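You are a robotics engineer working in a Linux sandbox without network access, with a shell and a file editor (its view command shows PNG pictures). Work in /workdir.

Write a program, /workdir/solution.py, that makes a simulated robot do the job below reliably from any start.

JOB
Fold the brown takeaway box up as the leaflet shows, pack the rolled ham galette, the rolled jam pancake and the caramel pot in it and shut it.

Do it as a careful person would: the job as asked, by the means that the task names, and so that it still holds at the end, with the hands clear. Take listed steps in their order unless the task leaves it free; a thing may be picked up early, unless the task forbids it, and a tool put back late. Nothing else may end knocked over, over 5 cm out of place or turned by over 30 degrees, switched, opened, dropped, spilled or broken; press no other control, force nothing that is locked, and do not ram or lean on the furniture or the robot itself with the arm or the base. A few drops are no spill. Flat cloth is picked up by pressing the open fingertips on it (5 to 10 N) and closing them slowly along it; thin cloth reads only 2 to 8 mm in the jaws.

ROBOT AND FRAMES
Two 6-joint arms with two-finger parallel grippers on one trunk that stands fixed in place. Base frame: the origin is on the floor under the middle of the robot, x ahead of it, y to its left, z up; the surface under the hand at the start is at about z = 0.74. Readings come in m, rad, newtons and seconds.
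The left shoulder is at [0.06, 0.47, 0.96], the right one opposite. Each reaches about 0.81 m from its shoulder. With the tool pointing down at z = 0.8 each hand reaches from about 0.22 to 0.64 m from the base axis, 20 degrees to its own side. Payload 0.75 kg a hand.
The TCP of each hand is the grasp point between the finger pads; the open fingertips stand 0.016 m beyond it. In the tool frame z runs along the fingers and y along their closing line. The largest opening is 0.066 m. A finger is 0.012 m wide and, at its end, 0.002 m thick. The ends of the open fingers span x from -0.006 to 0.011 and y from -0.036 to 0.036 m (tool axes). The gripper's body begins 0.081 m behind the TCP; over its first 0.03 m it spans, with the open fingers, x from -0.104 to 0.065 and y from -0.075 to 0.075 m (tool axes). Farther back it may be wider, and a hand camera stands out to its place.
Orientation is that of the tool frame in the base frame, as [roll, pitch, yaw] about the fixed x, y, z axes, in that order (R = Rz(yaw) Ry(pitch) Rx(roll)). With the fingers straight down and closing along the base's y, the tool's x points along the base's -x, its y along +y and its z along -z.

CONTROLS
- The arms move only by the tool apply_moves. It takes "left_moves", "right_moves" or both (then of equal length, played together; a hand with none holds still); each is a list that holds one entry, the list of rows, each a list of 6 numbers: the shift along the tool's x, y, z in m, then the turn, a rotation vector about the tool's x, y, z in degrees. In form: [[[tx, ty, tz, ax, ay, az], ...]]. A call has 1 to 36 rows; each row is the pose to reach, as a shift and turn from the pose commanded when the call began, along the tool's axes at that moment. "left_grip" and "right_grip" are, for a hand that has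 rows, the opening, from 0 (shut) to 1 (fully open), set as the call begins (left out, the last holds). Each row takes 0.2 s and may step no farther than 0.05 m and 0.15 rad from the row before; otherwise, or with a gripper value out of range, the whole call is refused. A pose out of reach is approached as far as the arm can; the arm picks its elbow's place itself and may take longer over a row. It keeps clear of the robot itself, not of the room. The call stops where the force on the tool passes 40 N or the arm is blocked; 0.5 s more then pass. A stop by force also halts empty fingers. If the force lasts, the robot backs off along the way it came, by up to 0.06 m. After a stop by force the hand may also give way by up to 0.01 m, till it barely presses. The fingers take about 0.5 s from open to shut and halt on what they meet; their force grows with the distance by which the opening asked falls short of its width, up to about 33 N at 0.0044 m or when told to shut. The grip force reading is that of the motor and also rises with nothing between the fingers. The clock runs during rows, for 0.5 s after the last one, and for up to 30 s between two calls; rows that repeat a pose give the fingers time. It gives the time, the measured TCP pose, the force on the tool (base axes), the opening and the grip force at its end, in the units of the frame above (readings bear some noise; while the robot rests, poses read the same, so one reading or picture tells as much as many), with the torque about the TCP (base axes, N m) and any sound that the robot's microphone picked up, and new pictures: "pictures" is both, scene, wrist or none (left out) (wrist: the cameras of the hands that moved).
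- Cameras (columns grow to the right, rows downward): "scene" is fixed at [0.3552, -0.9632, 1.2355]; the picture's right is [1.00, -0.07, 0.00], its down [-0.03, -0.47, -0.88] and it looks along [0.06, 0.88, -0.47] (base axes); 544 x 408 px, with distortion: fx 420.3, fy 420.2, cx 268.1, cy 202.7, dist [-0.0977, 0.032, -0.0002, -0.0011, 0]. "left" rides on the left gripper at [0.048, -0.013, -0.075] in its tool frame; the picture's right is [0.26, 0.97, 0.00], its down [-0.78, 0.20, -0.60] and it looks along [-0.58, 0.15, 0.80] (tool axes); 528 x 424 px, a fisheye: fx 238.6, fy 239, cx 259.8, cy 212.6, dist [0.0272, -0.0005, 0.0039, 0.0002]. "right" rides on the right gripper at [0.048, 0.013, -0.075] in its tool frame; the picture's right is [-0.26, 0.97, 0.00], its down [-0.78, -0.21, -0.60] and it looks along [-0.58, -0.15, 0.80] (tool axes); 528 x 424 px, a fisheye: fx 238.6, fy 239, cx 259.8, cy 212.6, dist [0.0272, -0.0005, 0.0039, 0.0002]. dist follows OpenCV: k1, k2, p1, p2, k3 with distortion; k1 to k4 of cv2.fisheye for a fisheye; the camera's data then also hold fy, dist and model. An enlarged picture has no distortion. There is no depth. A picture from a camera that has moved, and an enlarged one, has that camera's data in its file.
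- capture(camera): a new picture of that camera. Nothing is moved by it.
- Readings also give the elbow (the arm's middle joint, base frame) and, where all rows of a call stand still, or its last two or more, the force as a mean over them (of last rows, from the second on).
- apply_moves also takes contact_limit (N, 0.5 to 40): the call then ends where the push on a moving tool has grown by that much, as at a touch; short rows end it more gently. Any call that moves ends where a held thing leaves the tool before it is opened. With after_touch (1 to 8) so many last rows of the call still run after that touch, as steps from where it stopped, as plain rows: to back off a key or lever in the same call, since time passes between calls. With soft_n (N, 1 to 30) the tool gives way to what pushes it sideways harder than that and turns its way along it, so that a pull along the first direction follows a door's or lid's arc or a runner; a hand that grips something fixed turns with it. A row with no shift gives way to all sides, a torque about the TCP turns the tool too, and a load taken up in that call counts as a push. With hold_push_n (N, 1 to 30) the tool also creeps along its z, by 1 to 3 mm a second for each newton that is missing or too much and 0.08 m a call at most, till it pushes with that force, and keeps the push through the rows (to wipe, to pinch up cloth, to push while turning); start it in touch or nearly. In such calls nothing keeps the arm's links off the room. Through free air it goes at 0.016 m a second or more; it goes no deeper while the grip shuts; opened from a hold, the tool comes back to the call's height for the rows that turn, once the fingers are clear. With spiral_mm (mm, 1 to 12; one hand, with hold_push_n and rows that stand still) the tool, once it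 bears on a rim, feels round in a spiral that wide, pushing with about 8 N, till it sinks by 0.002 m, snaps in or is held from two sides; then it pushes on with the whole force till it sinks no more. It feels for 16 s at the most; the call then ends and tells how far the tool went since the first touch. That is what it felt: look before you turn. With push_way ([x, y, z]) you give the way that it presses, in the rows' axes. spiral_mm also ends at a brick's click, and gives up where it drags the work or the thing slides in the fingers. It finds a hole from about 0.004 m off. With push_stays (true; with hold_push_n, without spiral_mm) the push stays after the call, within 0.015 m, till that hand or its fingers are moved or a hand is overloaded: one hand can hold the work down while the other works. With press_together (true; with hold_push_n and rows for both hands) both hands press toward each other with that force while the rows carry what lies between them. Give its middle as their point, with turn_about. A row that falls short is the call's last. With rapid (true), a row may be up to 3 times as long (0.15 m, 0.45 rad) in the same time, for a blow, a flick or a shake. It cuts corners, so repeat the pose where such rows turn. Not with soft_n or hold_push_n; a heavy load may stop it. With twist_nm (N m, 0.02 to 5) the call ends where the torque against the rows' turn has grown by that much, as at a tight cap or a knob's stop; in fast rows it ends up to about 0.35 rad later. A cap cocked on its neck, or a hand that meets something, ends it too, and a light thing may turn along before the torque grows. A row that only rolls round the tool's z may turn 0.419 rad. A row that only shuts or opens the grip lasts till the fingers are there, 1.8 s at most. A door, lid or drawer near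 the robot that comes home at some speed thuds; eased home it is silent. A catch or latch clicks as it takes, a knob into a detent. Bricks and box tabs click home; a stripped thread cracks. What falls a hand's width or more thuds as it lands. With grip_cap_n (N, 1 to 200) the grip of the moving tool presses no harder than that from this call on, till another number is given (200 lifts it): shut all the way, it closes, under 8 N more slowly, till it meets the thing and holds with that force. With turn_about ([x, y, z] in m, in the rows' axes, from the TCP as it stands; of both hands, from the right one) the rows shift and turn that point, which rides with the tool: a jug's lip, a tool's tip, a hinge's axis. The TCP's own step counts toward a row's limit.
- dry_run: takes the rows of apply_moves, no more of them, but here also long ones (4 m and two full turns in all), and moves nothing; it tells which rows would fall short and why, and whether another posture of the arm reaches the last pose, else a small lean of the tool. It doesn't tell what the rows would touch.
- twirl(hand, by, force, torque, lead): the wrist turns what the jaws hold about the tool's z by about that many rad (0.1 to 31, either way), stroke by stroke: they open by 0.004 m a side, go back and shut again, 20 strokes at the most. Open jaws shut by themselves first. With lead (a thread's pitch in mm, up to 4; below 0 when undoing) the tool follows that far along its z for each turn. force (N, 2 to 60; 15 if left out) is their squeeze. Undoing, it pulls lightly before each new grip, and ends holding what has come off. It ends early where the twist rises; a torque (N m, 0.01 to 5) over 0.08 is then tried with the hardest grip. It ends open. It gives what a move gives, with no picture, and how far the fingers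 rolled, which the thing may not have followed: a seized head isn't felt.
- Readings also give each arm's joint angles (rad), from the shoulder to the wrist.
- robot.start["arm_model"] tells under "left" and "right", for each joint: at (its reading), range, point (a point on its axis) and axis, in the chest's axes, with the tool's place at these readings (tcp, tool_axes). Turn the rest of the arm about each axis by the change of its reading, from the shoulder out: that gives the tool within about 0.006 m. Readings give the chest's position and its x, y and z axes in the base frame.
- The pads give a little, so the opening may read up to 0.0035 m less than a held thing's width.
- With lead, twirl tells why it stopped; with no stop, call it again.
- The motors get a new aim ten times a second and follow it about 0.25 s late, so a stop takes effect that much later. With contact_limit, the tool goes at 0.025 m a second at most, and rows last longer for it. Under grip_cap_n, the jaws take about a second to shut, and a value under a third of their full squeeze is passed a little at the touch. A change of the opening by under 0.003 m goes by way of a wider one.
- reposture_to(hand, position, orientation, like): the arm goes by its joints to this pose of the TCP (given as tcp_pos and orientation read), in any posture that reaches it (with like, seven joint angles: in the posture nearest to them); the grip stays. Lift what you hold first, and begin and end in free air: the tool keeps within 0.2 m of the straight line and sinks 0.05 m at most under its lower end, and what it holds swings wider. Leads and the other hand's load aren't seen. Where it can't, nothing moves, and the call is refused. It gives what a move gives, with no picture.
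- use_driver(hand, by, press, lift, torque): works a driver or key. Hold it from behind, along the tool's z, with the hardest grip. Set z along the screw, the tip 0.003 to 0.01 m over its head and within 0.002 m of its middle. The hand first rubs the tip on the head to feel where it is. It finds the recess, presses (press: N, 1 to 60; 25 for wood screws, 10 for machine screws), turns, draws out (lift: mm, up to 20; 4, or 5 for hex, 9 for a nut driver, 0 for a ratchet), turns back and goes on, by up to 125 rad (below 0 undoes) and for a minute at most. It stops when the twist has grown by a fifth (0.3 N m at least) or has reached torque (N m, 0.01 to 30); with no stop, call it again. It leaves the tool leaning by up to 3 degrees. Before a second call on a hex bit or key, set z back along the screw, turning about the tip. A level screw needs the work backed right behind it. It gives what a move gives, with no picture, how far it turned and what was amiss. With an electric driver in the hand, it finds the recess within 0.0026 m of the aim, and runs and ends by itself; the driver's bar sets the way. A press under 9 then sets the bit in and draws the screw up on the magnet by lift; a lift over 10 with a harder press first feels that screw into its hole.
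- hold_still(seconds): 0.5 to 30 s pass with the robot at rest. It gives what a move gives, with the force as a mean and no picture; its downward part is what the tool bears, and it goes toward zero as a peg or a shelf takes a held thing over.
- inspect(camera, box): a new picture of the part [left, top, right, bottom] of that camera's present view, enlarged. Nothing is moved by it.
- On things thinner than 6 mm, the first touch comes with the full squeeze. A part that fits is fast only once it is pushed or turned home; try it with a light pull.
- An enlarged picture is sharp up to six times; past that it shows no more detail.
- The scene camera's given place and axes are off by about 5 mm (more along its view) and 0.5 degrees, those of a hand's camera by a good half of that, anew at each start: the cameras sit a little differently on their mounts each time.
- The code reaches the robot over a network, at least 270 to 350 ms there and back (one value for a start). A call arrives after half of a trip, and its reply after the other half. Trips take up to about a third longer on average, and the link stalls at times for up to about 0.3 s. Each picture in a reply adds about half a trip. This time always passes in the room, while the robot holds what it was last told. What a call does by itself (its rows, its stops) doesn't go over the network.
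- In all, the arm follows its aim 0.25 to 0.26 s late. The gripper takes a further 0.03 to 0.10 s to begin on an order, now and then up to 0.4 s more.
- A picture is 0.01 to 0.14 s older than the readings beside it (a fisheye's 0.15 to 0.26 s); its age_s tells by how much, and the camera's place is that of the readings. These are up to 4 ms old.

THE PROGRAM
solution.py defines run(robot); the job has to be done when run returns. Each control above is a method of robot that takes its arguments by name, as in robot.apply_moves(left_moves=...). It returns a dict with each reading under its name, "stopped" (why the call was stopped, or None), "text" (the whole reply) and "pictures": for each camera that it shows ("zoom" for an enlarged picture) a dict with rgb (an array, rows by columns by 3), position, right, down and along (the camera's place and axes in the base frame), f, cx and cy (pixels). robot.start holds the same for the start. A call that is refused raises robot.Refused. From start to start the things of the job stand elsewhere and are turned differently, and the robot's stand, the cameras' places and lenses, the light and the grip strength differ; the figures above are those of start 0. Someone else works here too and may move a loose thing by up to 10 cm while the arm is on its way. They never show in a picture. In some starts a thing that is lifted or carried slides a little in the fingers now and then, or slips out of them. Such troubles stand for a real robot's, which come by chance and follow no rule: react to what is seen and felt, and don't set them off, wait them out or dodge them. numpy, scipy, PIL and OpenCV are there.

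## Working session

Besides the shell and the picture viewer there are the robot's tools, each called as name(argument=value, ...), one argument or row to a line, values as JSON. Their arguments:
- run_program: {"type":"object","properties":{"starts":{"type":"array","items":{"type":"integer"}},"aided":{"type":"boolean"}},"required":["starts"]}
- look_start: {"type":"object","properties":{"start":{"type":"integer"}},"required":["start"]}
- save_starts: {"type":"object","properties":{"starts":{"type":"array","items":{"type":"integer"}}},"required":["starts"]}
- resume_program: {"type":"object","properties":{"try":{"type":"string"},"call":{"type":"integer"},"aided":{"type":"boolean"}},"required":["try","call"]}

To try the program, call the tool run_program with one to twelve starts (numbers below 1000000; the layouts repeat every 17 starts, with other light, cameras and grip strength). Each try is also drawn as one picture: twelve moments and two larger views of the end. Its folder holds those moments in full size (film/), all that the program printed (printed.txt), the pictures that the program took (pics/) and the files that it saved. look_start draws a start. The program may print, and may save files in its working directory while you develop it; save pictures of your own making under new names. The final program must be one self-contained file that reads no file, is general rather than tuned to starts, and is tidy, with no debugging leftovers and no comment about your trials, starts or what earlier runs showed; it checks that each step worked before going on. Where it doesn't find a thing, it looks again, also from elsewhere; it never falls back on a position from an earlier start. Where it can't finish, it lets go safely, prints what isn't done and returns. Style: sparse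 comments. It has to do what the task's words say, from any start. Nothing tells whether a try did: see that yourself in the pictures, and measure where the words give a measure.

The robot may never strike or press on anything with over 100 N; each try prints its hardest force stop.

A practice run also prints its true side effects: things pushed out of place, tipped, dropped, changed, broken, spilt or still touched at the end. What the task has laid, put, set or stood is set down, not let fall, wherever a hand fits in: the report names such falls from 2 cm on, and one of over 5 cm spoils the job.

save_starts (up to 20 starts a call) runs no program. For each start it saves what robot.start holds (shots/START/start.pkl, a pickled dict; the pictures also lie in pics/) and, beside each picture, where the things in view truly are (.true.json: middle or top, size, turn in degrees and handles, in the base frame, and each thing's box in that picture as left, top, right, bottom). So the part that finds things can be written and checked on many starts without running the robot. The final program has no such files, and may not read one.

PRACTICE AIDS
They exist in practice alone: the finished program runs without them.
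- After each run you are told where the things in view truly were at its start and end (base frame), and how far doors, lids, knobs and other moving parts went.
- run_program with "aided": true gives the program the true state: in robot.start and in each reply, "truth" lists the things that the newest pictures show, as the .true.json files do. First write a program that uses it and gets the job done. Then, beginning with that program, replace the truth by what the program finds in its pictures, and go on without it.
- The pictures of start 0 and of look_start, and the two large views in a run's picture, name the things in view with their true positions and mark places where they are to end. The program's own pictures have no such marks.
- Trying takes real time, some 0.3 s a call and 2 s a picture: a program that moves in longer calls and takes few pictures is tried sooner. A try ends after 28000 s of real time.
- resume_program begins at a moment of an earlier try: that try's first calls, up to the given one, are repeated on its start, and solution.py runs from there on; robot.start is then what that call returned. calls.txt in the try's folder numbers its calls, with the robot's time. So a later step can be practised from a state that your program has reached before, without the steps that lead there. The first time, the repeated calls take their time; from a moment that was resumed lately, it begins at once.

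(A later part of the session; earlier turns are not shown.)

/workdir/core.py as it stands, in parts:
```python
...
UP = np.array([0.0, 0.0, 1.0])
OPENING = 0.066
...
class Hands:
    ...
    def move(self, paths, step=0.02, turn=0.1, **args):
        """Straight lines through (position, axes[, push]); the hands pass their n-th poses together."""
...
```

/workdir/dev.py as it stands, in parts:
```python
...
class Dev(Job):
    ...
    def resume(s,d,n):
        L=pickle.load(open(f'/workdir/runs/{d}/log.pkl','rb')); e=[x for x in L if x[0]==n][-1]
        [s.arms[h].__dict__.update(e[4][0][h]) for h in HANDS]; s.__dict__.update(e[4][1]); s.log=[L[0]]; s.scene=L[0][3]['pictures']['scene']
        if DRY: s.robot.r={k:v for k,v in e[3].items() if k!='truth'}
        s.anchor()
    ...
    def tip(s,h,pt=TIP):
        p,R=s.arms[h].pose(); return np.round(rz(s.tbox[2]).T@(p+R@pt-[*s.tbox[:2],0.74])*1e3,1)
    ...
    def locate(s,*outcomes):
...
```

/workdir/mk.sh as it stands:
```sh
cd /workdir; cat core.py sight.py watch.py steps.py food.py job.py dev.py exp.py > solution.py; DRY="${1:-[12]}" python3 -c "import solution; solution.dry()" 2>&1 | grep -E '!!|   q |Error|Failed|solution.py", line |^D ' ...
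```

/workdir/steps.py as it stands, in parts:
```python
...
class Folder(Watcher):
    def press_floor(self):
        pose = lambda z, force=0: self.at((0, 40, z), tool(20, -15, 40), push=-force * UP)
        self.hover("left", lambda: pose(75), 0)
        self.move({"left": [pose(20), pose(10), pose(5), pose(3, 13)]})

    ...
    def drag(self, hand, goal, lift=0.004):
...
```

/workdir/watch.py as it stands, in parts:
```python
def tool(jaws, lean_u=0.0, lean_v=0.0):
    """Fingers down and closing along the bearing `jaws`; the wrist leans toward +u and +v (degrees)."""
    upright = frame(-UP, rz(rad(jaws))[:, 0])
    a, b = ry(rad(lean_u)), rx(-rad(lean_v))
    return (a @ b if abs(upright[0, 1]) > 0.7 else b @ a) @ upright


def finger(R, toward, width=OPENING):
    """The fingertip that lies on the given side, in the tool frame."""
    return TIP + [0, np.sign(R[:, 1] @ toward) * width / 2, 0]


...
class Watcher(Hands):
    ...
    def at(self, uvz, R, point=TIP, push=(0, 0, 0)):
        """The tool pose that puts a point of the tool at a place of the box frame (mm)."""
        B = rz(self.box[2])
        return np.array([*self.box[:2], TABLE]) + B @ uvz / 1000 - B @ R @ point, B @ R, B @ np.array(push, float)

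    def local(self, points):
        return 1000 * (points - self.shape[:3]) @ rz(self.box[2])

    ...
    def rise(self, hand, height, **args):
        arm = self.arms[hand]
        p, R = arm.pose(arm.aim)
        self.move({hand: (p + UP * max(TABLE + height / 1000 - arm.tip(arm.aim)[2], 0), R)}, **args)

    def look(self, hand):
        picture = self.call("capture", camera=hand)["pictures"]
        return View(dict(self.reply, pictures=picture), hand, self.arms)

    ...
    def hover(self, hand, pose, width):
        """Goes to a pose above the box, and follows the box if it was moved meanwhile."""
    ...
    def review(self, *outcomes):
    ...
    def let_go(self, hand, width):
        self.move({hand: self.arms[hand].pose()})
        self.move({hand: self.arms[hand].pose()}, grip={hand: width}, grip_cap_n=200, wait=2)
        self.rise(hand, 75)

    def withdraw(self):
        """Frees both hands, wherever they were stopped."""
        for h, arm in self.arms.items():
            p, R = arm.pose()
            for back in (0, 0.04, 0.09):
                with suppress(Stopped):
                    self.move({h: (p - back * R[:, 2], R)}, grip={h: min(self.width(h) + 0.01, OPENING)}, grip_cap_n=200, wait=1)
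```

run_program(
  starts=[19,24,27,32],
  aided=true,
)

```text
start 19: the program ran to its end; ended at 322 s after 136 calls; force stops 0; side effects: none; picture: runs/071_start19/film.png
truly, at the start (base frame, m): brown takeaway box middle [0.387, -0.111, 0.741], turned 173.0 degrees; rolled ham galette middle [0.627, 0.096, 0.752], turned -46.0 degrees; brown takeaway box inside top [0.386, -0.112, 0.743], turned 173.0 degrees; rolled jam pancake middle [0.46, 0.161, 0.752], turned 18.0 degrees; caramel pot middle [0.311, 0.138, 0.749], turned 36.0 degrees; brown takeaway box right side middle [0.267, -0.095, 0.741], turned to -0.0 degrees (shut 90.0, open 0.0); brown takeaway box inner wall middle [0.408, 0.058, 0.741], turned to -0.0 degrees (shut 90.0, open 0.0); brown takeaway box right back ear middle [0.253, -0.205, 0.741], turned to 0.0 degrees (shut 90.0, open 0.0); brown takeaway box wall top middle [0.404, 0.029, 0.741], turned to -0.0 degrees (shut 90.0, open 0.0); brown takeaway box back wall middle [0.373, -0.221, 0.741], turned to -0.0 degrees (shut 90.0, open 0.0); brown takeaway box right front ear middle [0.281, 0.014, 0.741], turned to -0.0 degrees (shut 90.0, open 0.0); brown takeaway box front wall middle [0.401, -0.001, 0.741], turned to -0.0 degrees (shut 90.0, open 0.0); brown takeaway box left side middle [0.506, -0.126, 0.741], turned to 0.0 degrees (shut 90.0, open 0.0); brown takeaway box left back ear middle [0.492, -0.235, 0.741], turned to 0.0 degrees (shut 90.0, open 0.0); brown takeaway box right lid wing middle [0.25, -0.315, 0.741], turned to 0.0 degrees (shut 90.0, open 0.0); brown takeaway box lid middle [0.359, -0.325, 0.741], turned to 0.0 degrees (shut 90.0, open 0.0)
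truly, at the end (base frame, m): brown takeaway box middle [0.435, -0.121, 0.742], turned 171.0 degrees; rolled ham galette middle [0.627, 0.096, 0.752], turned -46.0 degrees; brown takeaway box inside top [0.434, -0.123, 0.743], turned 171.0 degrees; rolled jam pancake middle [0.46, 0.161, 0.752], turned 18.0 degrees; caramel pot middle [0.34, 0.24, 0.749], turned 36.0 degrees; brown takeaway box left back ear middle [0.536, -0.25, 0.742], turned to 0.0 degrees (shut 90.0, open 0.0); brown takeaway box left side middle [0.554, -0.141, 0.742], turned to 0.5 degrees (shut 90.0, open 0.0); brown takeaway box inner wall middle [0.463, 0.046, 0.742], turned to 0.0 degrees (shut 90.0, open 0.0); brown takeaway box left lid wing middle [0.507, -0.356, 0.742], turned to 0.2 degrees (shut 90.0, open 0.0); brown takeaway box wall top middle [0.458, 0.017, 0.741], turned to 0.0 degrees (shut 90.0, open 0.0); brown takeaway box back wall middle [0.417, -0.231, 0.742], turned to 0.0 degrees (shut 90.0, open 0.0); brown takeaway box front wall middle [0.453, -0.012, 0.742], turned to -0.0 degrees (shut 90.0, open 0.0); brown takeaway box right front ear middle [0.334, 0.007, 0.742], turned to 0.3 degrees (shut 90.0, open 0.0); brown takeaway box lid middle [0.399, -0.335, 0.742], turned to -0.0 degrees (shut 90.0, open 0.0); box leaflet middle [0.716, -0.375, 0.873], turned -95.0 degrees; brown takeaway box left front ear middle [0.572, -0.033, 0.742], turned to 0.1 degrees (shut 90.0, open 0.0)
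truly, parts that move: brown takeaway box right side turns from 90 (shut) to 0 (open) degrees: -0 at the start, -0 to 2.6 on the way, 0.1 at the end; brown takeaway box inner wall turns from 90 (shut) to 0 (open) degrees: -0 at the start, -0 to -0 on the way, 0 at the end; brown takeaway box right back ear turns from 90 (shut) to 0 (open) degrees: 0 at the start, -0.2 to 0.4 on the way, 0.1 at the end; brown takeaway box wall top turns from 90 (shut) to 0 (open) degrees: -0 at the start, -0 to -0 on the way, 0 at the end; brown takeaway box back wall turns from 90 (shut) to 0 (open) degrees: -0 at the start, -0.5 to 0.2 on the way, 0 at the end; brown takeaway box right front ear turns from 90 (shut) to 0 (open) degrees: -0 at the start, -0 to 0.4 on the way, 0.3 at the end; brown takeaway box front wall turns from 90 (shut) to 0 (open) degrees: -0 at the start, -0.1 to 0.3 on the way, -0 at the end; brown takeaway box left side turns from 90 (shut) to 0 (open) degrees: 0 at the start, -0.3 to 1.1 on the way, 0.5 at the end

start 24: the program ran to its end; ended at 327 s after 134 calls; force stops 0; side effects: none; picture: runs/071_start24/film.png
truly, at the start (base frame, m): brown takeaway box middle [0.375, -0.181, 0.741], turned 164.0 degrees; rolled ham galette middle [0.536, 0.095, 0.752], turned -24.0 degrees; brown takeaway box inside top [0.375, -0.182, 0.743], turned 164.0 degrees; rolled jam pancake middle [0.369, 0.114, 0.752], turned 86.0 degrees; caramel pot middle [0.341, 0.234, 0.749], turned 78.0 degrees; brown takeaway box right side middle [0.26, -0.146, 0.741], turned to 0.0 degrees (shut 90.0, open 0.0); brown takeaway box inner wall middle [0.423, -0.017, 0.741], turned to -0.0 degrees (shut 90.0, open 0.0); brown takeaway box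 right front ear middle [0.291, -0.041, 0.741], turned to -0.0 degrees (shut 90.0, open 0.0); brown takeaway box front wall middle [0.407, -0.074, 0.741], turned to -0.0 degrees (shut 90.0, open 0.0); brown takeaway box wall top middle [0.415, -0.046, 0.741], turned to -0.0 degrees (shut 90.0, open 0.0); brown takeaway box back wall middle [0.344, -0.287, 0.741], turned to -0.0 degrees (shut 90.0, open 0.0); brown takeaway box right back ear middle [0.228, -0.252, 0.741], turned to 0.0 degrees (shut 90.0, open 0.0); brown takeaway box left side middle [0.491, -0.215, 0.741], turned to 0.0 degrees (shut 90.0, open 0.0); brown takeaway box left front ear middle [0.522, -0.109, 0.741], turned to -0.0 degrees (shut 90.0, open 0.0); brown takeaway box left back ear middle [0.46, -0.32, 0.741], turned to 0.0 degrees (shut 90.0, open 0.0); brown takeaway box lid middle [0.314, -0.388, 0.741], turned to 0.0 degrees (shut 90.0, open 0.0)
truly, at the end (base frame, m): brown takeaway box middle [0.424, -0.129, 0.742], turned 171.0 degrees; rolled ham galette middle [0.536, 0.095, 0.752], turned -24.0 degrees; brown takeaway box inside top [0.424, -0.131, 0.743], turned 171.0 degrees; rolled jam pancake middle [0.416, 0.162, 0.752], turned 60.0 degrees; caramel pot middle [0.341, 0.234, 0.749], turned 78.0 degrees; brown takeaway box left back ear middle [0.526, -0.256, 0.742], turned to -0.0 degrees (shut 90.0, open 0.0); brown takeaway box left side middle [0.544, -0.148, 0.742], turned to 0.0 degrees (shut 90.0, open 0.0); brown takeaway box inner wall middle [0.451, 0.039, 0.742], turned to -0.0 degrees (shut 90.0, open 0.0); brown takeaway box wall top middle [0.446, 0.01, 0.742], turned to -0.0 degrees (shut 90.0, open 0.0); brown takeaway box left lid wing middle [0.499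, -0.363, 0.742], turned to 0.2 degrees (shut 90.0, open 0.0); brown takeaway box back wall middle [0.407, -0.238, 0.742], turned to -0.0 degrees (shut 90.0, open 0.0); brown takeaway box front wall middle [0.442, -0.019, 0.742], turned to 0.0 degrees (shut 90.0, open 0.0); brown takeaway box right front ear middle [0.322, -0.001, 0.742], turned to 0.4 degrees (shut 90.0, open 0.0); brown takeaway box lid middle [0.391, -0.343, 0.741], turned to 0.0 degrees (shut 90.0, open 0.0); brown takeaway box left front ear middle [0.561, -0.039, 0.742], turned to 0.3 degrees (shut 90.0, open 0.0); box leaflet middle [0.764, -0.226, 0.873], turned -94.0 degrees
truly, parts that move: brown takeaway box right side turns from 90 (shut) to 0 (open) degrees: 0 at the start, -0.1 to 2.7 on the way, 0.1 at the end; brown takeaway box inner wall turns from 90 (shut) to 0 (open) degrees: -0 at the start, -0 to -0 on the way, -0 at the end; brown takeaway box right front ear turns from 90 (shut) to 0 (open) degrees: -0 at the start, -0 to 0.5 on the way, 0.4 at the end; brown takeaway box front wall turns from 90 (shut) to 0 (open) degrees: -0 at the start, -0 to 0.3 on the way, 0 at the end; brown takeaway box wall top turns from 90 (shut) to 0 (open) degrees: -0 at the start, -0 to -0 on the way, -0 at the end; brown takeaway box back wall turns from 90 (shut) to 0 (open) degrees: -0 at the start, -0.5 to 0.1 on the way, -0 at the end; brown takeaway box right back ear turns from 90 (shut) to 0 (open) degrees: 0 at the start, -0.2 to 1.3 on the way, 0.7 at the end; brown takeaway box left side turns from 90 (shut) to 0 (open) degrees: 0 at the start, 0 to 0.7 on the way, 0 at the end

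start 27: the program ran to its end; ended at 353 s after 161 calls; force stops 1, the hardest at 40 N; side effects: none; picture: runs/071_start27/film.png
truly, at the start (base frame, m): brown takeaway box middle [0.398, -0.172, 0.741], turned -157.0 degrees; rolled ham galette middle [0.543, 0.2, 0.752], turned 7.0 degrees; brown takeaway box inside top [0.398, -0.174, 0.743], turned -157.0 degrees; rolled jam pancake middle [0.383, 0.099, 0.752], turned 67.0 degrees; caramel pot middle [0.288, 0.239, 0.749], turned -166.0 degrees; brown takeaway box right side middle [0.286, -0.219, 0.741], turned to 0.0 degrees (shut 90.0, open 0.0); brown takeaway box back wall middle [0.44, -0.275, 0.741], turned to -0.0 degrees (shut 90.0, open 0.0); brown takeaway box front wall middle [0.355, -0.07, 0.741], turned to -0.0 degrees (shut 90.0, open 0.0); brown takeaway box right back ear middle [0.329, -0.32, 0.741], turned to 0.0 degrees (shut 90.0, open 0.0); brown takeaway box right front ear middle [0.244, -0.117, 0.741], turned to -0.0 degrees (shut 90.0, open 0.0); brown takeaway box wall top middle [0.344, -0.042, 0.741], turned to -0.0 degrees (shut 90.0, open 0.0); brown takeaway box left side middle [0.509, -0.126, 0.741], turned to 0.0 degrees (shut 90.0, open 0.0); brown takeaway box inner wall middle [0.333, -0.015, 0.741], turned to -0.0 degrees (shut 90.0, open 0.0); brown takeaway box left back ear middle [0.551, -0.228, 0.741], turned to 0.0 degrees (shut 90.0, open 0.0); brown takeaway box left front ear middle [0.467, -0.025, 0.741], turned to -0.0 degrees (shut 90.0, open 0.0); brown takeaway box lid middle [0.481, -0.372, 0.741], turned to 0.0 degrees (shut 90.0, open 0.0)
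truly, at the end (base frame, m): brown takeaway box middle [0.449, -0.111, 0.742], turned 172.0 degrees; rolled ham galette middle [0.543, 0.2, 0.752], turned 7.0 degrees; brown takeaway box inside top [0.448, -0.112, 0.743], turned 172.0 degrees; rolled jam pancake middle [0.383, 0.164, 0.752], turned 91.0 degrees; brown takeaway box left back ear middle [0.553, -0.236, 0.742], turned to -0.1 degrees (shut 90.0, open 0.0); brown takeaway box left side middle [0.568, -0.127, 0.742], turned to -0.1 degrees (shut 90.0, open 0.0); brown takeaway box left lid wing middle [0.528, -0.343, 0.742], turned to 0.2 degrees (shut 90.0, open 0.0); box leaflet middle [0.716, -0.214, 0.873], turned -88.0 degrees; brown takeaway box back wall middle [0.434, -0.22, 0.742], turned to -0.3 degrees (shut 90.0, open 0.0); brown takeaway box lid middle [0.419, -0.325, 0.742], turned to 0.2 degrees (shut 90.0, open 0.0); brown takeaway box left front ear middle [0.583, -0.018, 0.742], turned to 0.4 degrees (shut 90.0, open 0.0); brown takeaway box inner wall middle [0.472, 0.058, 0.742], turned to 0.0 degrees (shut 90.0, open 0.0); brown takeaway box wall top middle [0.468, 0.029, 0.742], turned to 0.1 degrees (shut 90.0, open 0.0); brown takeaway box front wall middle [0.464, -0.001, 0.742], turned to 0.1 degrees (shut 90.0, open 0.0); brown takeaway box right back ear middle [0.314, -0.203, 0.742], turned to 0.1 degrees (shut 90.0, open 0.0); brown takeaway box right front ear middle [0.344, 0.015, 0.742], turned to 0.3 degrees (shut 90.0, open 0.0)
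truly, parts that move: brown takeaway box right side turns from 90 (shut) to 0 (open) degrees: 0 at the start, 0 to 2.6 on the way, 0.2 at the end; brown takeaway box back wall turns from 90 (shut) to 0 (open) degrees: -0 at the start, -0.3 to 0.2 on the way, -0.3 at the end; brown takeaway box front wall turns from 90 (shut) to 0 (open) degrees: -0 at the start, -0.1 to 0.3 on the way, 0.1 at the end; brown takeaway box right back ear turns from 90 (shut) to 0 (open) degrees: 0 at the start, -0.3 to 0.1 on the way, 0.1 at the end; brown takeaway box right front ear turns from 90 (shut) to 0 (open) degrees: -0 at the start, -0 to 0.5 on the way, 0.3 at the end; brown takeaway box wall top turns from 90 (shut) to 0 (open) degrees: -0 at the start, -0 to 0.1 on the way, 0.1 at the end; brown takeaway box left side turns from 90 (shut) to 0 (open) degrees: 0 at the start, -0.1 to 1.1 on the way, -0.1 at the end; brown takeaway box inner wall turns from 90 (shut) to 0 (open) degrees: -0 at the start, -0 to -0 on the way, 0 at the end

start 32: the program ran to its end; ended at 324 s after 150 calls; force stops 0; side effects: none; picture: runs/071_start32/film.png
truly, at the start (base frame, m): brown takeaway box middle [0.35, -0.109, 0.741], turned 148.0 degrees; rolled ham galette middle [0.511, 0.106, 0.752], turned 90.0 degrees; brown takeaway box inside top [0.349, -0.11, 0.743], turned 148.0 degrees; rolled jam pancake middle [0.282, 0.174, 0.752], turned 41.0 degrees; caramel pot middle [0.327, 0.317, 0.749], turned 96.0 degrees; brown takeaway box front wall middle [0.408, -0.015, 0.741], turned to -0.0 degrees (shut 90.0, open 0.0); brown takeaway box wall top middle [0.424, 0.011, 0.741], turned to -0.0 degrees (shut 90.0, open 0.0); brown takeaway box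 right front ear middle [0.305, 0.048, 0.741], turned to -0.0 degrees (shut 90.0, open 0.0); brown takeaway box right side middle [0.247, -0.045, 0.741], turned to 0.0 degrees (shut 90.0, open 0.0); brown takeaway box inner wall middle [0.439, 0.036, 0.741], turned to -0.0 degrees (shut 90.0, open 0.0); brown takeaway box left front ear middle [0.51, -0.079, 0.741], turned to -0.0 degrees (shut 90.0, open 0.0); brown takeaway box left side middle [0.453, -0.172, 0.741], turned to 0.0 degrees (shut 90.0, open 0.0); brown takeaway box back wall middle [0.292, -0.203, 0.741], turned to -0.0 degrees (shut 90.0, open 0.0); brown takeaway box right back ear middle [0.19, -0.139, 0.741], turned to 0.0 degrees (shut 90.0, open 0.0); brown takeaway box left back ear middle [0.395, -0.266, 0.741], turned to 0.0 degrees (shut 90.0, open 0.0); brown takeaway box lid middle [0.236, -0.293, 0.741], turned to 0.0 degrees (shut 90.0, open 0.0)
truly, at the end (base frame, m): brown takeaway box middle [0.429, -0.112, 0.742], turned 170.0 degrees; rolled ham galette middle [0.474, 0.147, 0.752], turned 90.0 degrees; brown takeaway box inside top [0.429, -0.114, 0.743], turned 170.0 degrees; rolled jam pancake middle [0.373, 0.177, 0.752], turned 90.0 degrees; caramel pot middle [0.327, 0.317, 0.749], turned 96.0 degrees; brown takeaway box left back ear middle [0.529, -0.241, 0.742], turned to -0.0 degrees (shut 90.0, open 0.0); brown takeaway box left side middle [0.548, -0.133, 0.742], turned to 0.7 degrees (shut 90.0, open 0.0); box leaflet middle [0.684, -0.211, 0.873], turned -93.0 degrees; brown takeaway box wall top middle [0.453, 0.026, 0.741], turned to 0.0 degrees (shut 90.0, open 0.0); brown takeaway box inner wall middle [0.458, 0.055, 0.742], turned to 0.0 degrees (shut 90.0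, open 0.0); brown takeaway box left lid wing middle [0.499, -0.348, 0.742], turned to 0.1 degrees (shut 90.0, open 0.0); brown takeaway box front wall middle [0.448, -0.003, 0.742], turned to -0.0 degrees (shut 90.0, open 0.0); brown takeaway box back wall middle [0.41, -0.221, 0.741], turned to 0.0 degrees (shut 90.0, open 0.0); brown takeaway box right front ear middle [0.329, 0.017, 0.742], turned to 0.4 degrees (shut 90.0, open 0.0); brown takeaway box lid middle [0.392, -0.325, 0.741], turned to -0.0 degrees (shut 90.0, open 0.0); brown takeaway box left front ear middle [0.567, -0.025, 0.742], turned to 0.0 degrees (shut 90.0, open 0.0)
truly, parts that move: brown takeaway box front wall turns from 90 (shut) to 0 (open) degrees: -0 at the start, -0 to 0.3 on the way, -0 at the end; brown takeaway box wall top turns from 90 (shut) to 0 (open) degrees: -0 at the start, -0 to -0 on the way, 0 at the end; brown takeaway box right front ear turns from 90 (shut) to 0 (open) degrees: -0 at the start, -0 to 0.5 on the way, 0.4 at the end; brown takeaway box right side turns from 90 (shut) to 0 (open) degrees: 0 at the start, -0.1 to 2.1 on the way, 0.1 at the end; brown takeaway box inner wall turns from 90 (shut) to 0 (open) degrees: -0 at the start, -0 to -0 on the way, 0 at the end; brown takeaway box left front ear turns from 90 (shut) to 0 (open) degrees: -0 at the start, -0 to 0.3 on the way, 0 at the end; brown takeaway box left side turns from 90 (shut) to 0 (open) degrees: 0 at the start, -0.1 to 0.9 on the way, 0.7 at the end; brown takeaway box back wall turns from 90 (shut) to 0 (open) degrees: -0 at the start, -0.5 to 0.1 on the way, 0 at the end
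```

```bash
cd /workdir && for s in 19 24 27 32; do echo $s; grep -h '^P\|stop\|^=' runs/071_start$s/out.txt | cut -c1-170; done
```

```text
19
=14 set up
=40 fetched
=49 near station
P -1 2 1 59.8/2.1/7 51.3/2.2/11 51.0/2.2/12 50.7/2.2/12 50.7/2.2/13 50.7/3.1/22 42.8/3.1/21 MISS
P -1 2 4 60.2/2.1/13 52.0/2.4/15 51.7/2.4/15 51.7/2.4/16 50.3/2.1/16 50.0/3.1/22 45.9/2.8/21 OK
P -1 1.3 2 59.8/2.6/12 51.7/2.8/12 51.3/2.8/13 51.3/2.8/14 50.7/2.9/14 50.7/3.3/22 46.2/0.3/12 OK
P -1 2.7 2 59.8/1.8/13 50.7/2.1/15 50.7/2.1/15 50.3/2.1/14 50.3/1.9/15 50.3/3.0/22 46.2/0.4/15 OK
P 1 2 1 60.9/2.4/9 50.3/2.8/8 49.6/2.7/9 49.6/2.7/10 49.6/2.7/10 46.9/0.6/0 46.2/0.6/0 OK
P 1 2 4 60.5/2.4/12 51.3/2.5/13 51.3/2.5/14 47.3/1.6/11 46.9/1.6/11 46.9/1.1/1 46.2/1.3/0 OK
24
=14 set up
=41 fetched
=50 near station
P -1 2 1 59.6/2.0/9 49.3/2.0/7 49.1/2.0/9 49.1/2.0/8 47.1/0.9/6 47.1/0.1/13 46.4/0.1/13 OK
P -1 2 4 60.5/1.6/12 52.1/1.7/13 52.1/1.7/14 52.1/1.8/14 50.6/1.7/15 50.6/2.7/22 46.4/0.1/16 OK
P -1 1.3 2 60.3/2.1/10 51.3/2.1/14 51.3/2.0/13 51.3/2.0/15 51.0/2.0/13 51.0/2.8/21 46.4/0.1/15 OK
P -1 2.7 2 60.5/1.6/10 50.6/1.6/9 50.6/1.6/10 50.6/1.6/10 50.4/1.5/10 50.4/2.6/22 46.4/-0.1/16 OK
P 1 2 1 60.9/1.3/7 51.5/1.5/8 48.8/1.4/7 48.8/1.4/7 48.8/1.4/7 47.1/0.0/0 46.4/0.1/0 OK
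P 1 2 4 60.5/1.4/10 52.6/1.4/11 52.4/1.4/11 49.7/1.7/9 49.7/1.6/10 47.1/-0.1/0 46.4/-0.0/0 OK
27
=14 set up
=54 fetched
=63 near station
P -1 2 1 59.5/1.8/15 50.4/2.0/13 50.2/2.0/15 50.2/2.0/14 50.1/2.0/15 49.9/2.5/22 44.5/2.8/21 OK
P -1 2 4 60.2/2.1/18 51.0/1.8/19 51.0/1.8/19 50.9/1.8/18 50.2/1.8/18 50.1/2.7/23 44.5/3.0/23 OK
   >> 108 pinch2 stopped in row 1 (right hand): the force on the tool passed its limit at 40 N (the readings are from
stop stopped in row 1 (right hand): the force on the tool passed its limit at 40 N (the readings are from after the stop); the commanded pose is now the measured one
P -1 2.7 2 59.8/1.7/11 51.8/1.8/12 51.7/1.8/10 51.5/1.8/11 47.0/1.4/9 47.0/0.1/16 46.6/0.1/15 OK
P 1 2 1 60.8/2.1/7 49.9/2.4/7 47.4/1.5/7 47.2/1.4/7 46.9/1.3/7 47.0/0.5/2 46.6/0.6/0 OK
P 1 2 4 60.6/2.1/12 50.9/2.0/14 50.9/2.0/13 49.8/2.2/13 49.8/2.2/12 47.0/0.4/0 46.6/0.4/0 OK
32
=14 set up
=54 fetched
=63 near station
P -1 2 1 59.8/2.4/11 50.6/2.6/10 50.6/2.6/11 49.9/2.6/11 49.9/2.6/11 49.9/2.8/26 46.2/0.5/16 OK
P -1 2 4 60.3/2.2/12 52.0/2.1/18 51.7/2.1/18 51.3/2.1/14 51.1/2.1/13 51.1/3.1/25 45.1/3.1/21 OK
P -1 1.3 2 59.6/2.6/13 50.1/2.7/13 49.9/2.7/14 49.9/2.7/15 49.9/2.7/15 49.9/3.1/21 46.0/3.0/21 OK
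P -1 2.7 2 59.8/1.9/8 50.6/2.1/10 50.4/2.1/10 50.1/2.1/10 49.7/2.0/11 46.9/0.6/13 46.2/0.6/15 OK
P 1 2 1 60.3/2.1/6 49.9/2.3/9 49.9/2.3/10 47.1/2.2/10 47.1/2.2/10 46.9/3.5/3 43.5/3.6/1 MISS
P 1 2 4 60.5/2.0/13 50.6/2.2/10 50.6/2.2/12 49.5/2.3/11 49.5/2.2/11 46.9/1.0/1 46.2/1.1/0 OK
```

```bash
cd /workdir && cat > exp.py <<'E'
MARK=()
def pinch3(self,s,hold,force,step,end,z=2.5,lean=-2):
    h, width = "right", 0.056
    inner = finger(tool(180), -s * U, width)
    pose = lambda u, z, lean, force=0: self.at((s * u, -104, z), tool(180, s * lean), inner, -force * UP)
    self.hover(h, lambda: pose(90, 70, 0), width)
    self.move({h: [pose(90, z, lean) for z in (25, 15, 10, 7)]}, free=True)
    st=lambda: '%.1f/%.1f,%.1f/%d,%d'%(self.width(h)*1e3,*np.abs(self.tip(h,finger(tool(180),-s*U,self.width(h)))[[0]]),self.tip(h,inner)[2],*np.array(self.reply['right_ft_force'])[[0,2]])
    self.move({h: [pose(90,5,lean),pose(90,z,lean,force)]}, step=0.002)
    o=[st()]; b0=self.tbox
    self.move({h: pose(end,z-1,lean,force)}, step=step/1e3); o.append(st())
    u=abs(self.local(self.arms[h].tip())[0])-500*self.width(h)
    self.move({h: pose(u,-1.5,0,4)},step=0.002,turn=0.02); o.append(st())
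    self.move({h: pose(u-4,-1.5,0,4)}, grip={h: 0.042}, wait=2); o.append(st())
    ok=self.width(h)>0.0438 and self.tip(h)[2]<1.8
    self.look(h)
    print('P',s,hold,force,step,end,' '.join(o),'OK' if ok else 'MISS','%.0f'%((self.tbox-b0)[0]*1e3))
    if ok and not hold: self.locate(); self.drag(h,self.stations[-1])
    self.let_go(h,0.052)
def go(b):
    b.resume('071_start27',63)
    for a in ((-1,0,1,1,106),(-1,0,3,1,106),(1,0,1,1,106),(1,0,3,1,106),None,(-1,1,1,1,102),(-1,1,3,1,102),(-1,1,1,0.6,102),(-1,1,3,0.6,102),(-1,1,0,0.6,102),(-1,1,2,1.5,102)):
        try: pinch3(b,*a) if a else b.press_floor()
        except Stopped as e: print('stop',e); b.withdraw()
E
sh mk.sh "[10]"
```

```text
  File "/workdir/solution.py", line 1736, in dry
  File "/workdir/solution.py", line 1766, in go
  File "/workdir/solution.py", line 1759, in pinch3
  File "/workdir/solution.py", line 678, in look
KeyError: 'pictures'
D start 10
```

resume_program(
  try="071_start27",
  call=63,
  aided=true,
)

```text
start 27: the program ran to its end; ended at 395 s after 139 calls; force stops 1, the hardest at 40 N; side effects: crepe box is still touched; picture: runs/072_start27/film.png
truly, at the start (base frame, m): brown takeaway box middle [0.398, -0.172, 0.741], turned -157.0 degrees; rolled ham galette middle [0.543, 0.2, 0.752], turned 7.0 degrees; brown takeaway box inside top [0.398, -0.174, 0.743], turned -157.0 degrees; rolled jam pancake middle [0.383, 0.099, 0.752], turned 67.0 degrees; caramel pot middle [0.288, 0.239, 0.749], turned -166.0 degrees; brown takeaway box right side middle [0.286, -0.219, 0.741], turned to 0.0 degrees (shut 90.0, open 0.0); brown takeaway box back wall middle [0.44, -0.275, 0.741], turned to -0.0 degrees (shut 90.0, open 0.0); brown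 takeaway box front wall middle [0.355, -0.07, 0.741], turned to -0.0 degrees (shut 90.0, open 0.0); brown takeaway box right back ear middle [0.329, -0.32, 0.741], turned to 0.0 degrees (shut 90.0, open 0.0); brown takeaway box right front ear middle [0.244, -0.117, 0.741], turned to -0.0 degrees (shut 90.0, open 0.0); brown takeaway box wall top middle [0.344, -0.042, 0.741], turned to -0.0 degrees (shut 90.0, open 0.0); brown takeaway box left side middle [0.509, -0.126, 0.741], turned to 0.0 degrees (shut 90.0, open 0.0); brown takeaway box inner wall middle [0.333, -0.015, 0.741], turned to -0.0 degrees (shut 90.0, open 0.0); brown takeaway box left back ear middle [0.551, -0.228, 0.741], turned to 0.0 degrees (shut 90.0, open 0.0); brown takeaway box left front ear middle [0.467, -0.025, 0.741], turned to -0.0 degrees (shut 90.0, open 0.0); brown takeaway box lid middle [0.481, -0.372, 0.741], turned to 0.0 degrees (shut 90.0, open 0.0)
truly, at the end (base frame, m): brown takeaway box middle [0.455, -0.12, 0.741], turned 176.0 degrees; brown takeaway box inside top [0.455, -0.122, 0.743], turned 176.0 degrees; rolled jam pancake middle [0.383, 0.164, 0.752], turned 91.0 degrees; caramel pot middle [0.294, 0.255, 0.749], turned -166.0 degrees; brown takeaway box front wall middle [0.462, -0.01, 0.742], turned to 0.2 degrees (shut 90.0, open 0.0); brown takeaway box right back ear middle [0.328, -0.222, 0.743], turned to 1.3 degrees (shut 90.0, open 0.0); brown takeaway box wall top middle [0.464, 0.02, 0.742], turned to 0.0 degrees (shut 90.0, open 0.0); brown takeaway box inner wall middle [0.466, 0.05, 0.742], turned to -0.0 degrees (shut 90.0, open 0.0); brown takeaway box right side middle [0.334, -0.112, 0.742], turned to 1.1 degrees (shut 90.0, open 0.0);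 brown takeaway box right front ear middle [0.342, -0.003, 0.742], turned to 0.3 degrees (shut 90.0, open 0.0); brown takeaway box left side middle [0.575, -0.128, 0.742], turned to 0.2 degrees (shut 90.0, open 0.0); brown takeaway box left front ear middle [0.582, -0.018, 0.742], turned to 0.2 degrees (shut 90.0, open 0.0); brown takeaway box right lid wing middle [0.331, -0.332, 0.742], turned to 0.2 degrees (shut 90.0, open 0.0); brown takeaway box back wall middle [0.448, -0.231, 0.741], turned to 0.0 degrees (shut 90.0, open 0.0); brown takeaway box lid middle [0.441, -0.336, 0.742], turned to -0.0 degrees (shut 90.0, open 0.0); brown takeaway box left back ear middle [0.568, -0.238, 0.742], turned to 0.1 degrees (shut 90.0, open 0.0)
truly, parts that move: brown takeaway box right side turns from 90 (shut) to 0 (open) degrees: 0 at the start, -0.3 to 1.1 on the way, 1.1 at the end; brown takeaway box back wall turns from 90 (shut) to 0 (open) degrees: -0 at the start, -0.1 to 0.1 on the way, 0 at the end; brown takeaway box front wall turns from 90 (shut) to 0 (open) degrees: -0 at the start, -0 to 0.3 on the way, 0.2 at the end; brown takeaway box right back ear turns from 90 (shut) to 0 (open) degrees: 0 at the start, -0.1 to 1.4 on the way, 1.3 at the end; brown takeaway box right front ear turns from 90 (shut) to 0 (open) degrees: -0 at the start, -0 to 0.5 on the way, 0.3 at the end; brown takeaway box wall top turns from 90 (shut) to 0 (open) degrees: -0 at the start, -0 to -0 on the way, 0 at the end; brown takeaway box left side turns from 90 (shut) to 0 (open) degrees: 0 at the start, 0 to 0.3 on the way, 0.2 at the end; brown takeaway box inner wall turns from 90 (shut) to 0 (open) degrees: -0 at the start, -0 to -0 on the way, -0 at the end
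```

```bash
cd /workdir && grep -h '^P\|stop\|^=\|EXC' runs/072*/out.txt | cut -c1-170
```

```text
   >> 73 pinch3 stopped in row 2 (right hand): the force on the tool passed its limit at 40 N (the readings are from
stop stopped in row 2 (right hand): the force on the tool passed its limit at 40 N (the readings are from after the stop); the commanded pose is now the measured one
P -1 0 3 1 106 55.5/92.1,3.0/0,15 56.3/92.4,3.0/6,-1 55.4/92.3,2.8/-2,25 46.4/98.7,0.1/-10,16 OK -8
P 1 0 1 1 106 56.8/89.0,3.1/5,12 56.8/89.0,3.4/-14,6 56.8/89.0,3.2/-12,13 41.4/88.7,3.1/15,1 MISS 16
P 1 0 3 1 106 56.3/88.3,3.0/6,14 56.3/88.6,3.4/-14,8 55.8/88.4,3.3/-8,11 41.6/89.1,3.2/17,0 MISS 11
P -1 1 1 1 102 55.8/92.9,3.0/-2,8 56.2/100.8,3.1/8,-3 55.0/100.8,2.8/0,20 42.4/102.9,2.9/-10,19 MISS -0
P -1 1 3 1 102 56.0/91.5,3.0/0,8 56.6/97.6,2.5/7,-4 55.5/97.6,0.2/0,17 46.6/97.8,0.0/-11,14 OK -2
P -1 1 1 0.6 102 55.4/91.1,3.0/0,10 55.7/101.5,3.1/7,-5 54.7/101.9,3.0/-1,17 41.3/103.7,2.9/-12,23 MISS -0
P -1 1 3 0.6 102 55.5/92.4,2.9/-4,14 56.3/97.9,2.1/9,-4 55.5/97.6,0.2/-1,14 46.6/97.6,0.2/-10,12 OK -1
P -1 1 0 0.6 102 55.0/93.8,3.0/-3,10 55.8/98.2,2.9/8,-6 54.9/97.7,0.2/0,18 46.4/98.3,-0.1/-10,20 OK -1
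P -1 1 2 1.5 102 55.0/91.7,3.0/2,13 56.2/97.7,3.1/10,-6 55.0/97.6,0.1/0,17 46.6/98.0,0.1/-10,15 OK -1
```

```bash
cd /workdir && python3 - <<'E'
s=open('exp.py').read()
s=s[:s.index('def go(b)')].replace("pose(u,-1.5,0,4)","pose(u,-0.5,0,4)").replace("pose(u-4,-1.5,0,4)","pose(u-4,-1,0,4)")
s+='''def sweep(self,d,force,width,lean,z=3):
    pose = lambda z, force=0: self.at((0, -70, z), tool(180,lean), finger(tool(180),U,width), push=-force * UP)
    self.hover("right", lambda: pose(70), width); b0=self.tbox
    self.move({"right": [pose(20), pose(8)]},free=True)
    p, R, push = pose(z, force)
    self.move({"right": [(p, R, push), (p + np.array([*d,0])/1e3, R, push)]}, step=0.005)
    f=self.reply['right_ft_force']; self.rise('right',70); self.locate()
    print('P sweep',d,force,width,lean,np.round((self.tbox-b0)*[1e3,1e3,57.3]),f)
def go(b):
    b.resume('071_start27',63)
    for a in (None,(-1,1,5,1,102),(-1,1,7,1,102),(-1,1,5,1.5,102),(-1,1,7,1.5,102),(-1,1,4,1,102),(-1,1,6,1,102),(-1,1,5,2,102),(-1,1,5,1,102)):
        try: pinch3(b,*a) if a else b.press_floor()
        except Stopped as e: print('stop',e); b.withdraw(); b.press_floor()
    b.review()
    for force,width,lean in ((2,OPENING,0),(6,OPENING,0),(4,OPENING,4),(4,0,0)):
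        for d in ((-50,-30),(50,30)):
            try: sweep(b,d,force,width,lean)
            except Stopped as e: print('stop',e); b.withdraw()
'''
open('exp.py','w').write(s)
E
sh mk.sh "[10]" | tail -2
```

```text
KeyError: 'pictures'
D start 10
```

resume_program(
  try="071_start27",
  call=63,
  aided=true,
)

```text
start 27: the program ran to its end; ended at 444 s after 179 calls; force stops 1, the hardest at 40 N; side effects: none; picture: runs/073_start27/film.png
truly, at the start (base frame, m): brown takeaway box middle [0.398, -0.172, 0.741], turned -157.0 degrees; rolled ham galette middle [0.543, 0.2, 0.752], turned 7.0 degrees; brown takeaway box inside top [0.398, -0.174, 0.743], turned -157.0 degrees; rolled jam pancake middle [0.383, 0.099, 0.752], turned 67.0 degrees; caramel pot middle [0.288, 0.239, 0.749], turned -166.0 degrees; brown takeaway box right side middle [0.286, -0.219, 0.741], turned to 0.0 degrees (shut 90.0, open 0.0); brown takeaway box back wall middle [0.44, -0.275, 0.741], turned to -0.0 degrees (shut 90.0, open 0.0); brown takeaway box front wall middle [0.355, -0.07, 0.741], turned to -0.0 degrees (shut 90.0, open 0.0); brown takeaway box right back ear middle [0.329, -0.32, 0.741], turned to 0.0 degrees (shut 90.0, open 0.0); brown takeaway box right front ear middle [0.244, -0.117, 0.741], turned to -0.0 degrees (shut 90.0, open 0.0); brown takeaway box wall top middle [0.344, -0.042, 0.741], turned to -0.0 degrees (shut 90.0, open 0.0); brown takeaway box left side middle [0.509, -0.126, 0.741], turned to 0.0 degrees (shut 90.0, open 0.0); brown takeaway box inner wall middle [0.333, -0.015, 0.741], turned to -0.0 degrees (shut 90.0, open 0.0); brown takeaway box left back ear middle [0.551, -0.228, 0.741], turned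 to 0.0 degrees (shut 90.0, open 0.0); brown takeaway box left front ear middle [0.467, -0.025, 0.741], turned to -0.0 degrees (shut 90.0, open 0.0); brown takeaway box lid middle [0.481, -0.372, 0.741], turned to 0.0 degrees (shut 90.0, open 0.0)
truly, at the end (base frame, m): brown takeaway box middle [0.49, -0.063, 0.741], turned -180.0 degrees; rolled ham galette middle [0.543, 0.2, 0.752], turned 7.0 degrees; brown takeaway box inside top [0.49, -0.065, 0.743], turned -180.0 degrees; rolled jam pancake middle [0.384, 0.193, 0.752], turned 97.0 degrees; brown takeaway box back wall middle [0.491, -0.174, 0.742], turned to 0.0 degrees (shut 90.0, open 0.0); brown takeaway box left back ear middle [0.612, -0.172, 0.742], turned to 0.2 degrees (shut 90.0, open 0.0); brown takeaway box left side middle [0.611, -0.062, 0.742], turned to 0.4 degrees (shut 90.0, open 0.0); brown takeaway box right back ear middle [0.371, -0.174, 0.742], turned to 0.9 degrees (shut 90.0, open 0.0); brown takeaway box right front ear middle [0.369, 0.046, 0.742], turned to 0.3 degrees (shut 90.0, open 0.0); brown takeaway box right side middle [0.37, -0.064, 0.742], turned to 0.6 degrees (shut 90.0, open 0.0); brown takeaway box front wall middle [0.489, 0.047, 0.742], turned to 0.2 degrees (shut 90.0, open 0.0); brown takeaway box lid middle [0.492, -0.28, 0.742], turned to -0.0 degrees (shut 90.0, open 0.0); brown takeaway box wall top middle [0.489, 0.077, 0.742], turned to 0.1 degrees (shut 90.0, open 0.0); brown takeaway box inner wall middle [0.489, 0.107, 0.742], turned to 0.1 degrees (shut 90.0, open 0.0); brown takeaway box left lid wing middle [0.602, -0.282, 0.742], turned to 0.1 degrees (shut 90.0, open 0.0); brown takeaway box right lid wing middle [0.382, -0.284, 0.742], turned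 to 0.1 degrees (shut 90.0, open 0.0)
truly, parts that move: brown takeaway box right side turns from 90 (shut) to 0 (open) degrees: 0 at the start, -0.1 to 0.6 on the way, 0.6 at the end; brown takeaway box back wall turns from 90 (shut) to 0 (open) degrees: -0 at the start, -0 to 0.1 on the way, 0 at the end; brown takeaway box front wall turns from 90 (shut) to 0 (open) degrees: -0 at the start, -0 to 0.2 on the way, 0.2 at the end; brown takeaway box right back ear turns from 90 (shut) to 0 (open) degrees: 0 at the start, 0 to 1.3 on the way, 0.9 at the end; brown takeaway box right front ear turns from 90 (shut) to 0 (open) degrees: -0 at the start, -0 to 0.5 on the way, 0.3 at the end; brown takeaway box wall top turns from 90 (shut) to 0 (open) degrees: -0 at the start, -0 to 0.1 on the way, 0.1 at the end; brown takeaway box left side turns from 90 (shut) to 0 (open) degrees: 0 at the start, 0 to 0.4 on the way, 0.4 at the end; brown takeaway box inner wall turns from 90 (shut) to 0 (open) degrees: -0 at the start, -0 to 0.1 on the way, 0.1 at the end
```

```bash
cd /workdir && grep -h '^P\|stop\|^=\|EXC' runs/073*/out.txt | cut -c1-170
```

```text
   >> 77 pinch3 stopped in row 2 (right hand): the force on the tool passed its limit at 40 N (the readings are from
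stop stopped in row 2 (right hand): the force on the tool passed its limit at 40 N (the readings are from after the stop); the commanded pose is now the measured one
P -1 1 7 1 102 55.5/90.5,2.8/0,16 56.3/97.9,2.7/6,-2 55.8/97.6,0.2/0,10 46.6/98.1,-0.0/-9,9 OK -1
P -1 1 5 1.5 102 55.0/92.4,2.9/-5,18 56.2/92.6,2.9/10,2 54.2/92.4,2.8/-8,28 46.6/97.9,0.1/-12,21 OK 1
P -1 1 7 1.5 102 55.0/92.5,3.0/-4,19 56.2/95.6,2.8/9,0 54.7/96.0,2.5/-2,23 46.6/98.0,-0.3/-11,16 OK 0
P -1 1 4 1 102 55.0/91.1,2.9/1,12 56.2/98.3,2.1/9,-4 55.0/97.9,0.1/1,16 46.6/98.2,0.1/-10,11 OK -1
P -1 1 6 1 102 55.5/91.3,3.0/-1,13 56.0/98.5,2.7/7,-3 55.4/97.8,0.1/-1,14 46.4/98.4,-0.0/-10,16 OK -1
P -1 1 5 2 102 55.7/90.9,2.8/-8,19 57.0/94.9,2.9/9,0 55.8/94.7,3.0/-1,22 46.6/98.4,-0.0/-10,15 OK 0
P -1 1 5 1 102 55.2/91.8,2.9/-4,17 56.2/97.7,2.4/9,-4 55.0/97.5,-0.2/0,15 46.6/98.2,0.1/-10,12 OK -1
P sweep (-50, -30) 2 0.066 0 [-16.  -6.  -0.] [7.9, 6.1, -4.7]
P sweep (50, 30) 2 0.066 0 [33. 25.  0.] [-8.8, -7.3, 5.1]
P sweep (-50, -30) 6 0.066 0 [-26. -18.   1.] [7.6, 6.6, -0.8]
P sweep (50, 30) 6 0.066 0 [42. 33.  2.] [-12.2, -10.0, 14.1]
P sweep (-50, -30) 4 0.066 4 [-25. -16.   0.] [8.6, 6.5, -3.9]
P sweep (50, 30) 4 0.066 4 [38. 30.  3.] [-12.9, -9.8, 8.5]
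P sweep (-50, -30) 4 0 0 [-24. -16.   0.] [10.8, 6.5, -2.7]
P sweep (50, 30) 4 0 0 [38. 28.  1.] [-15.1, -10.9, 8.8]
```

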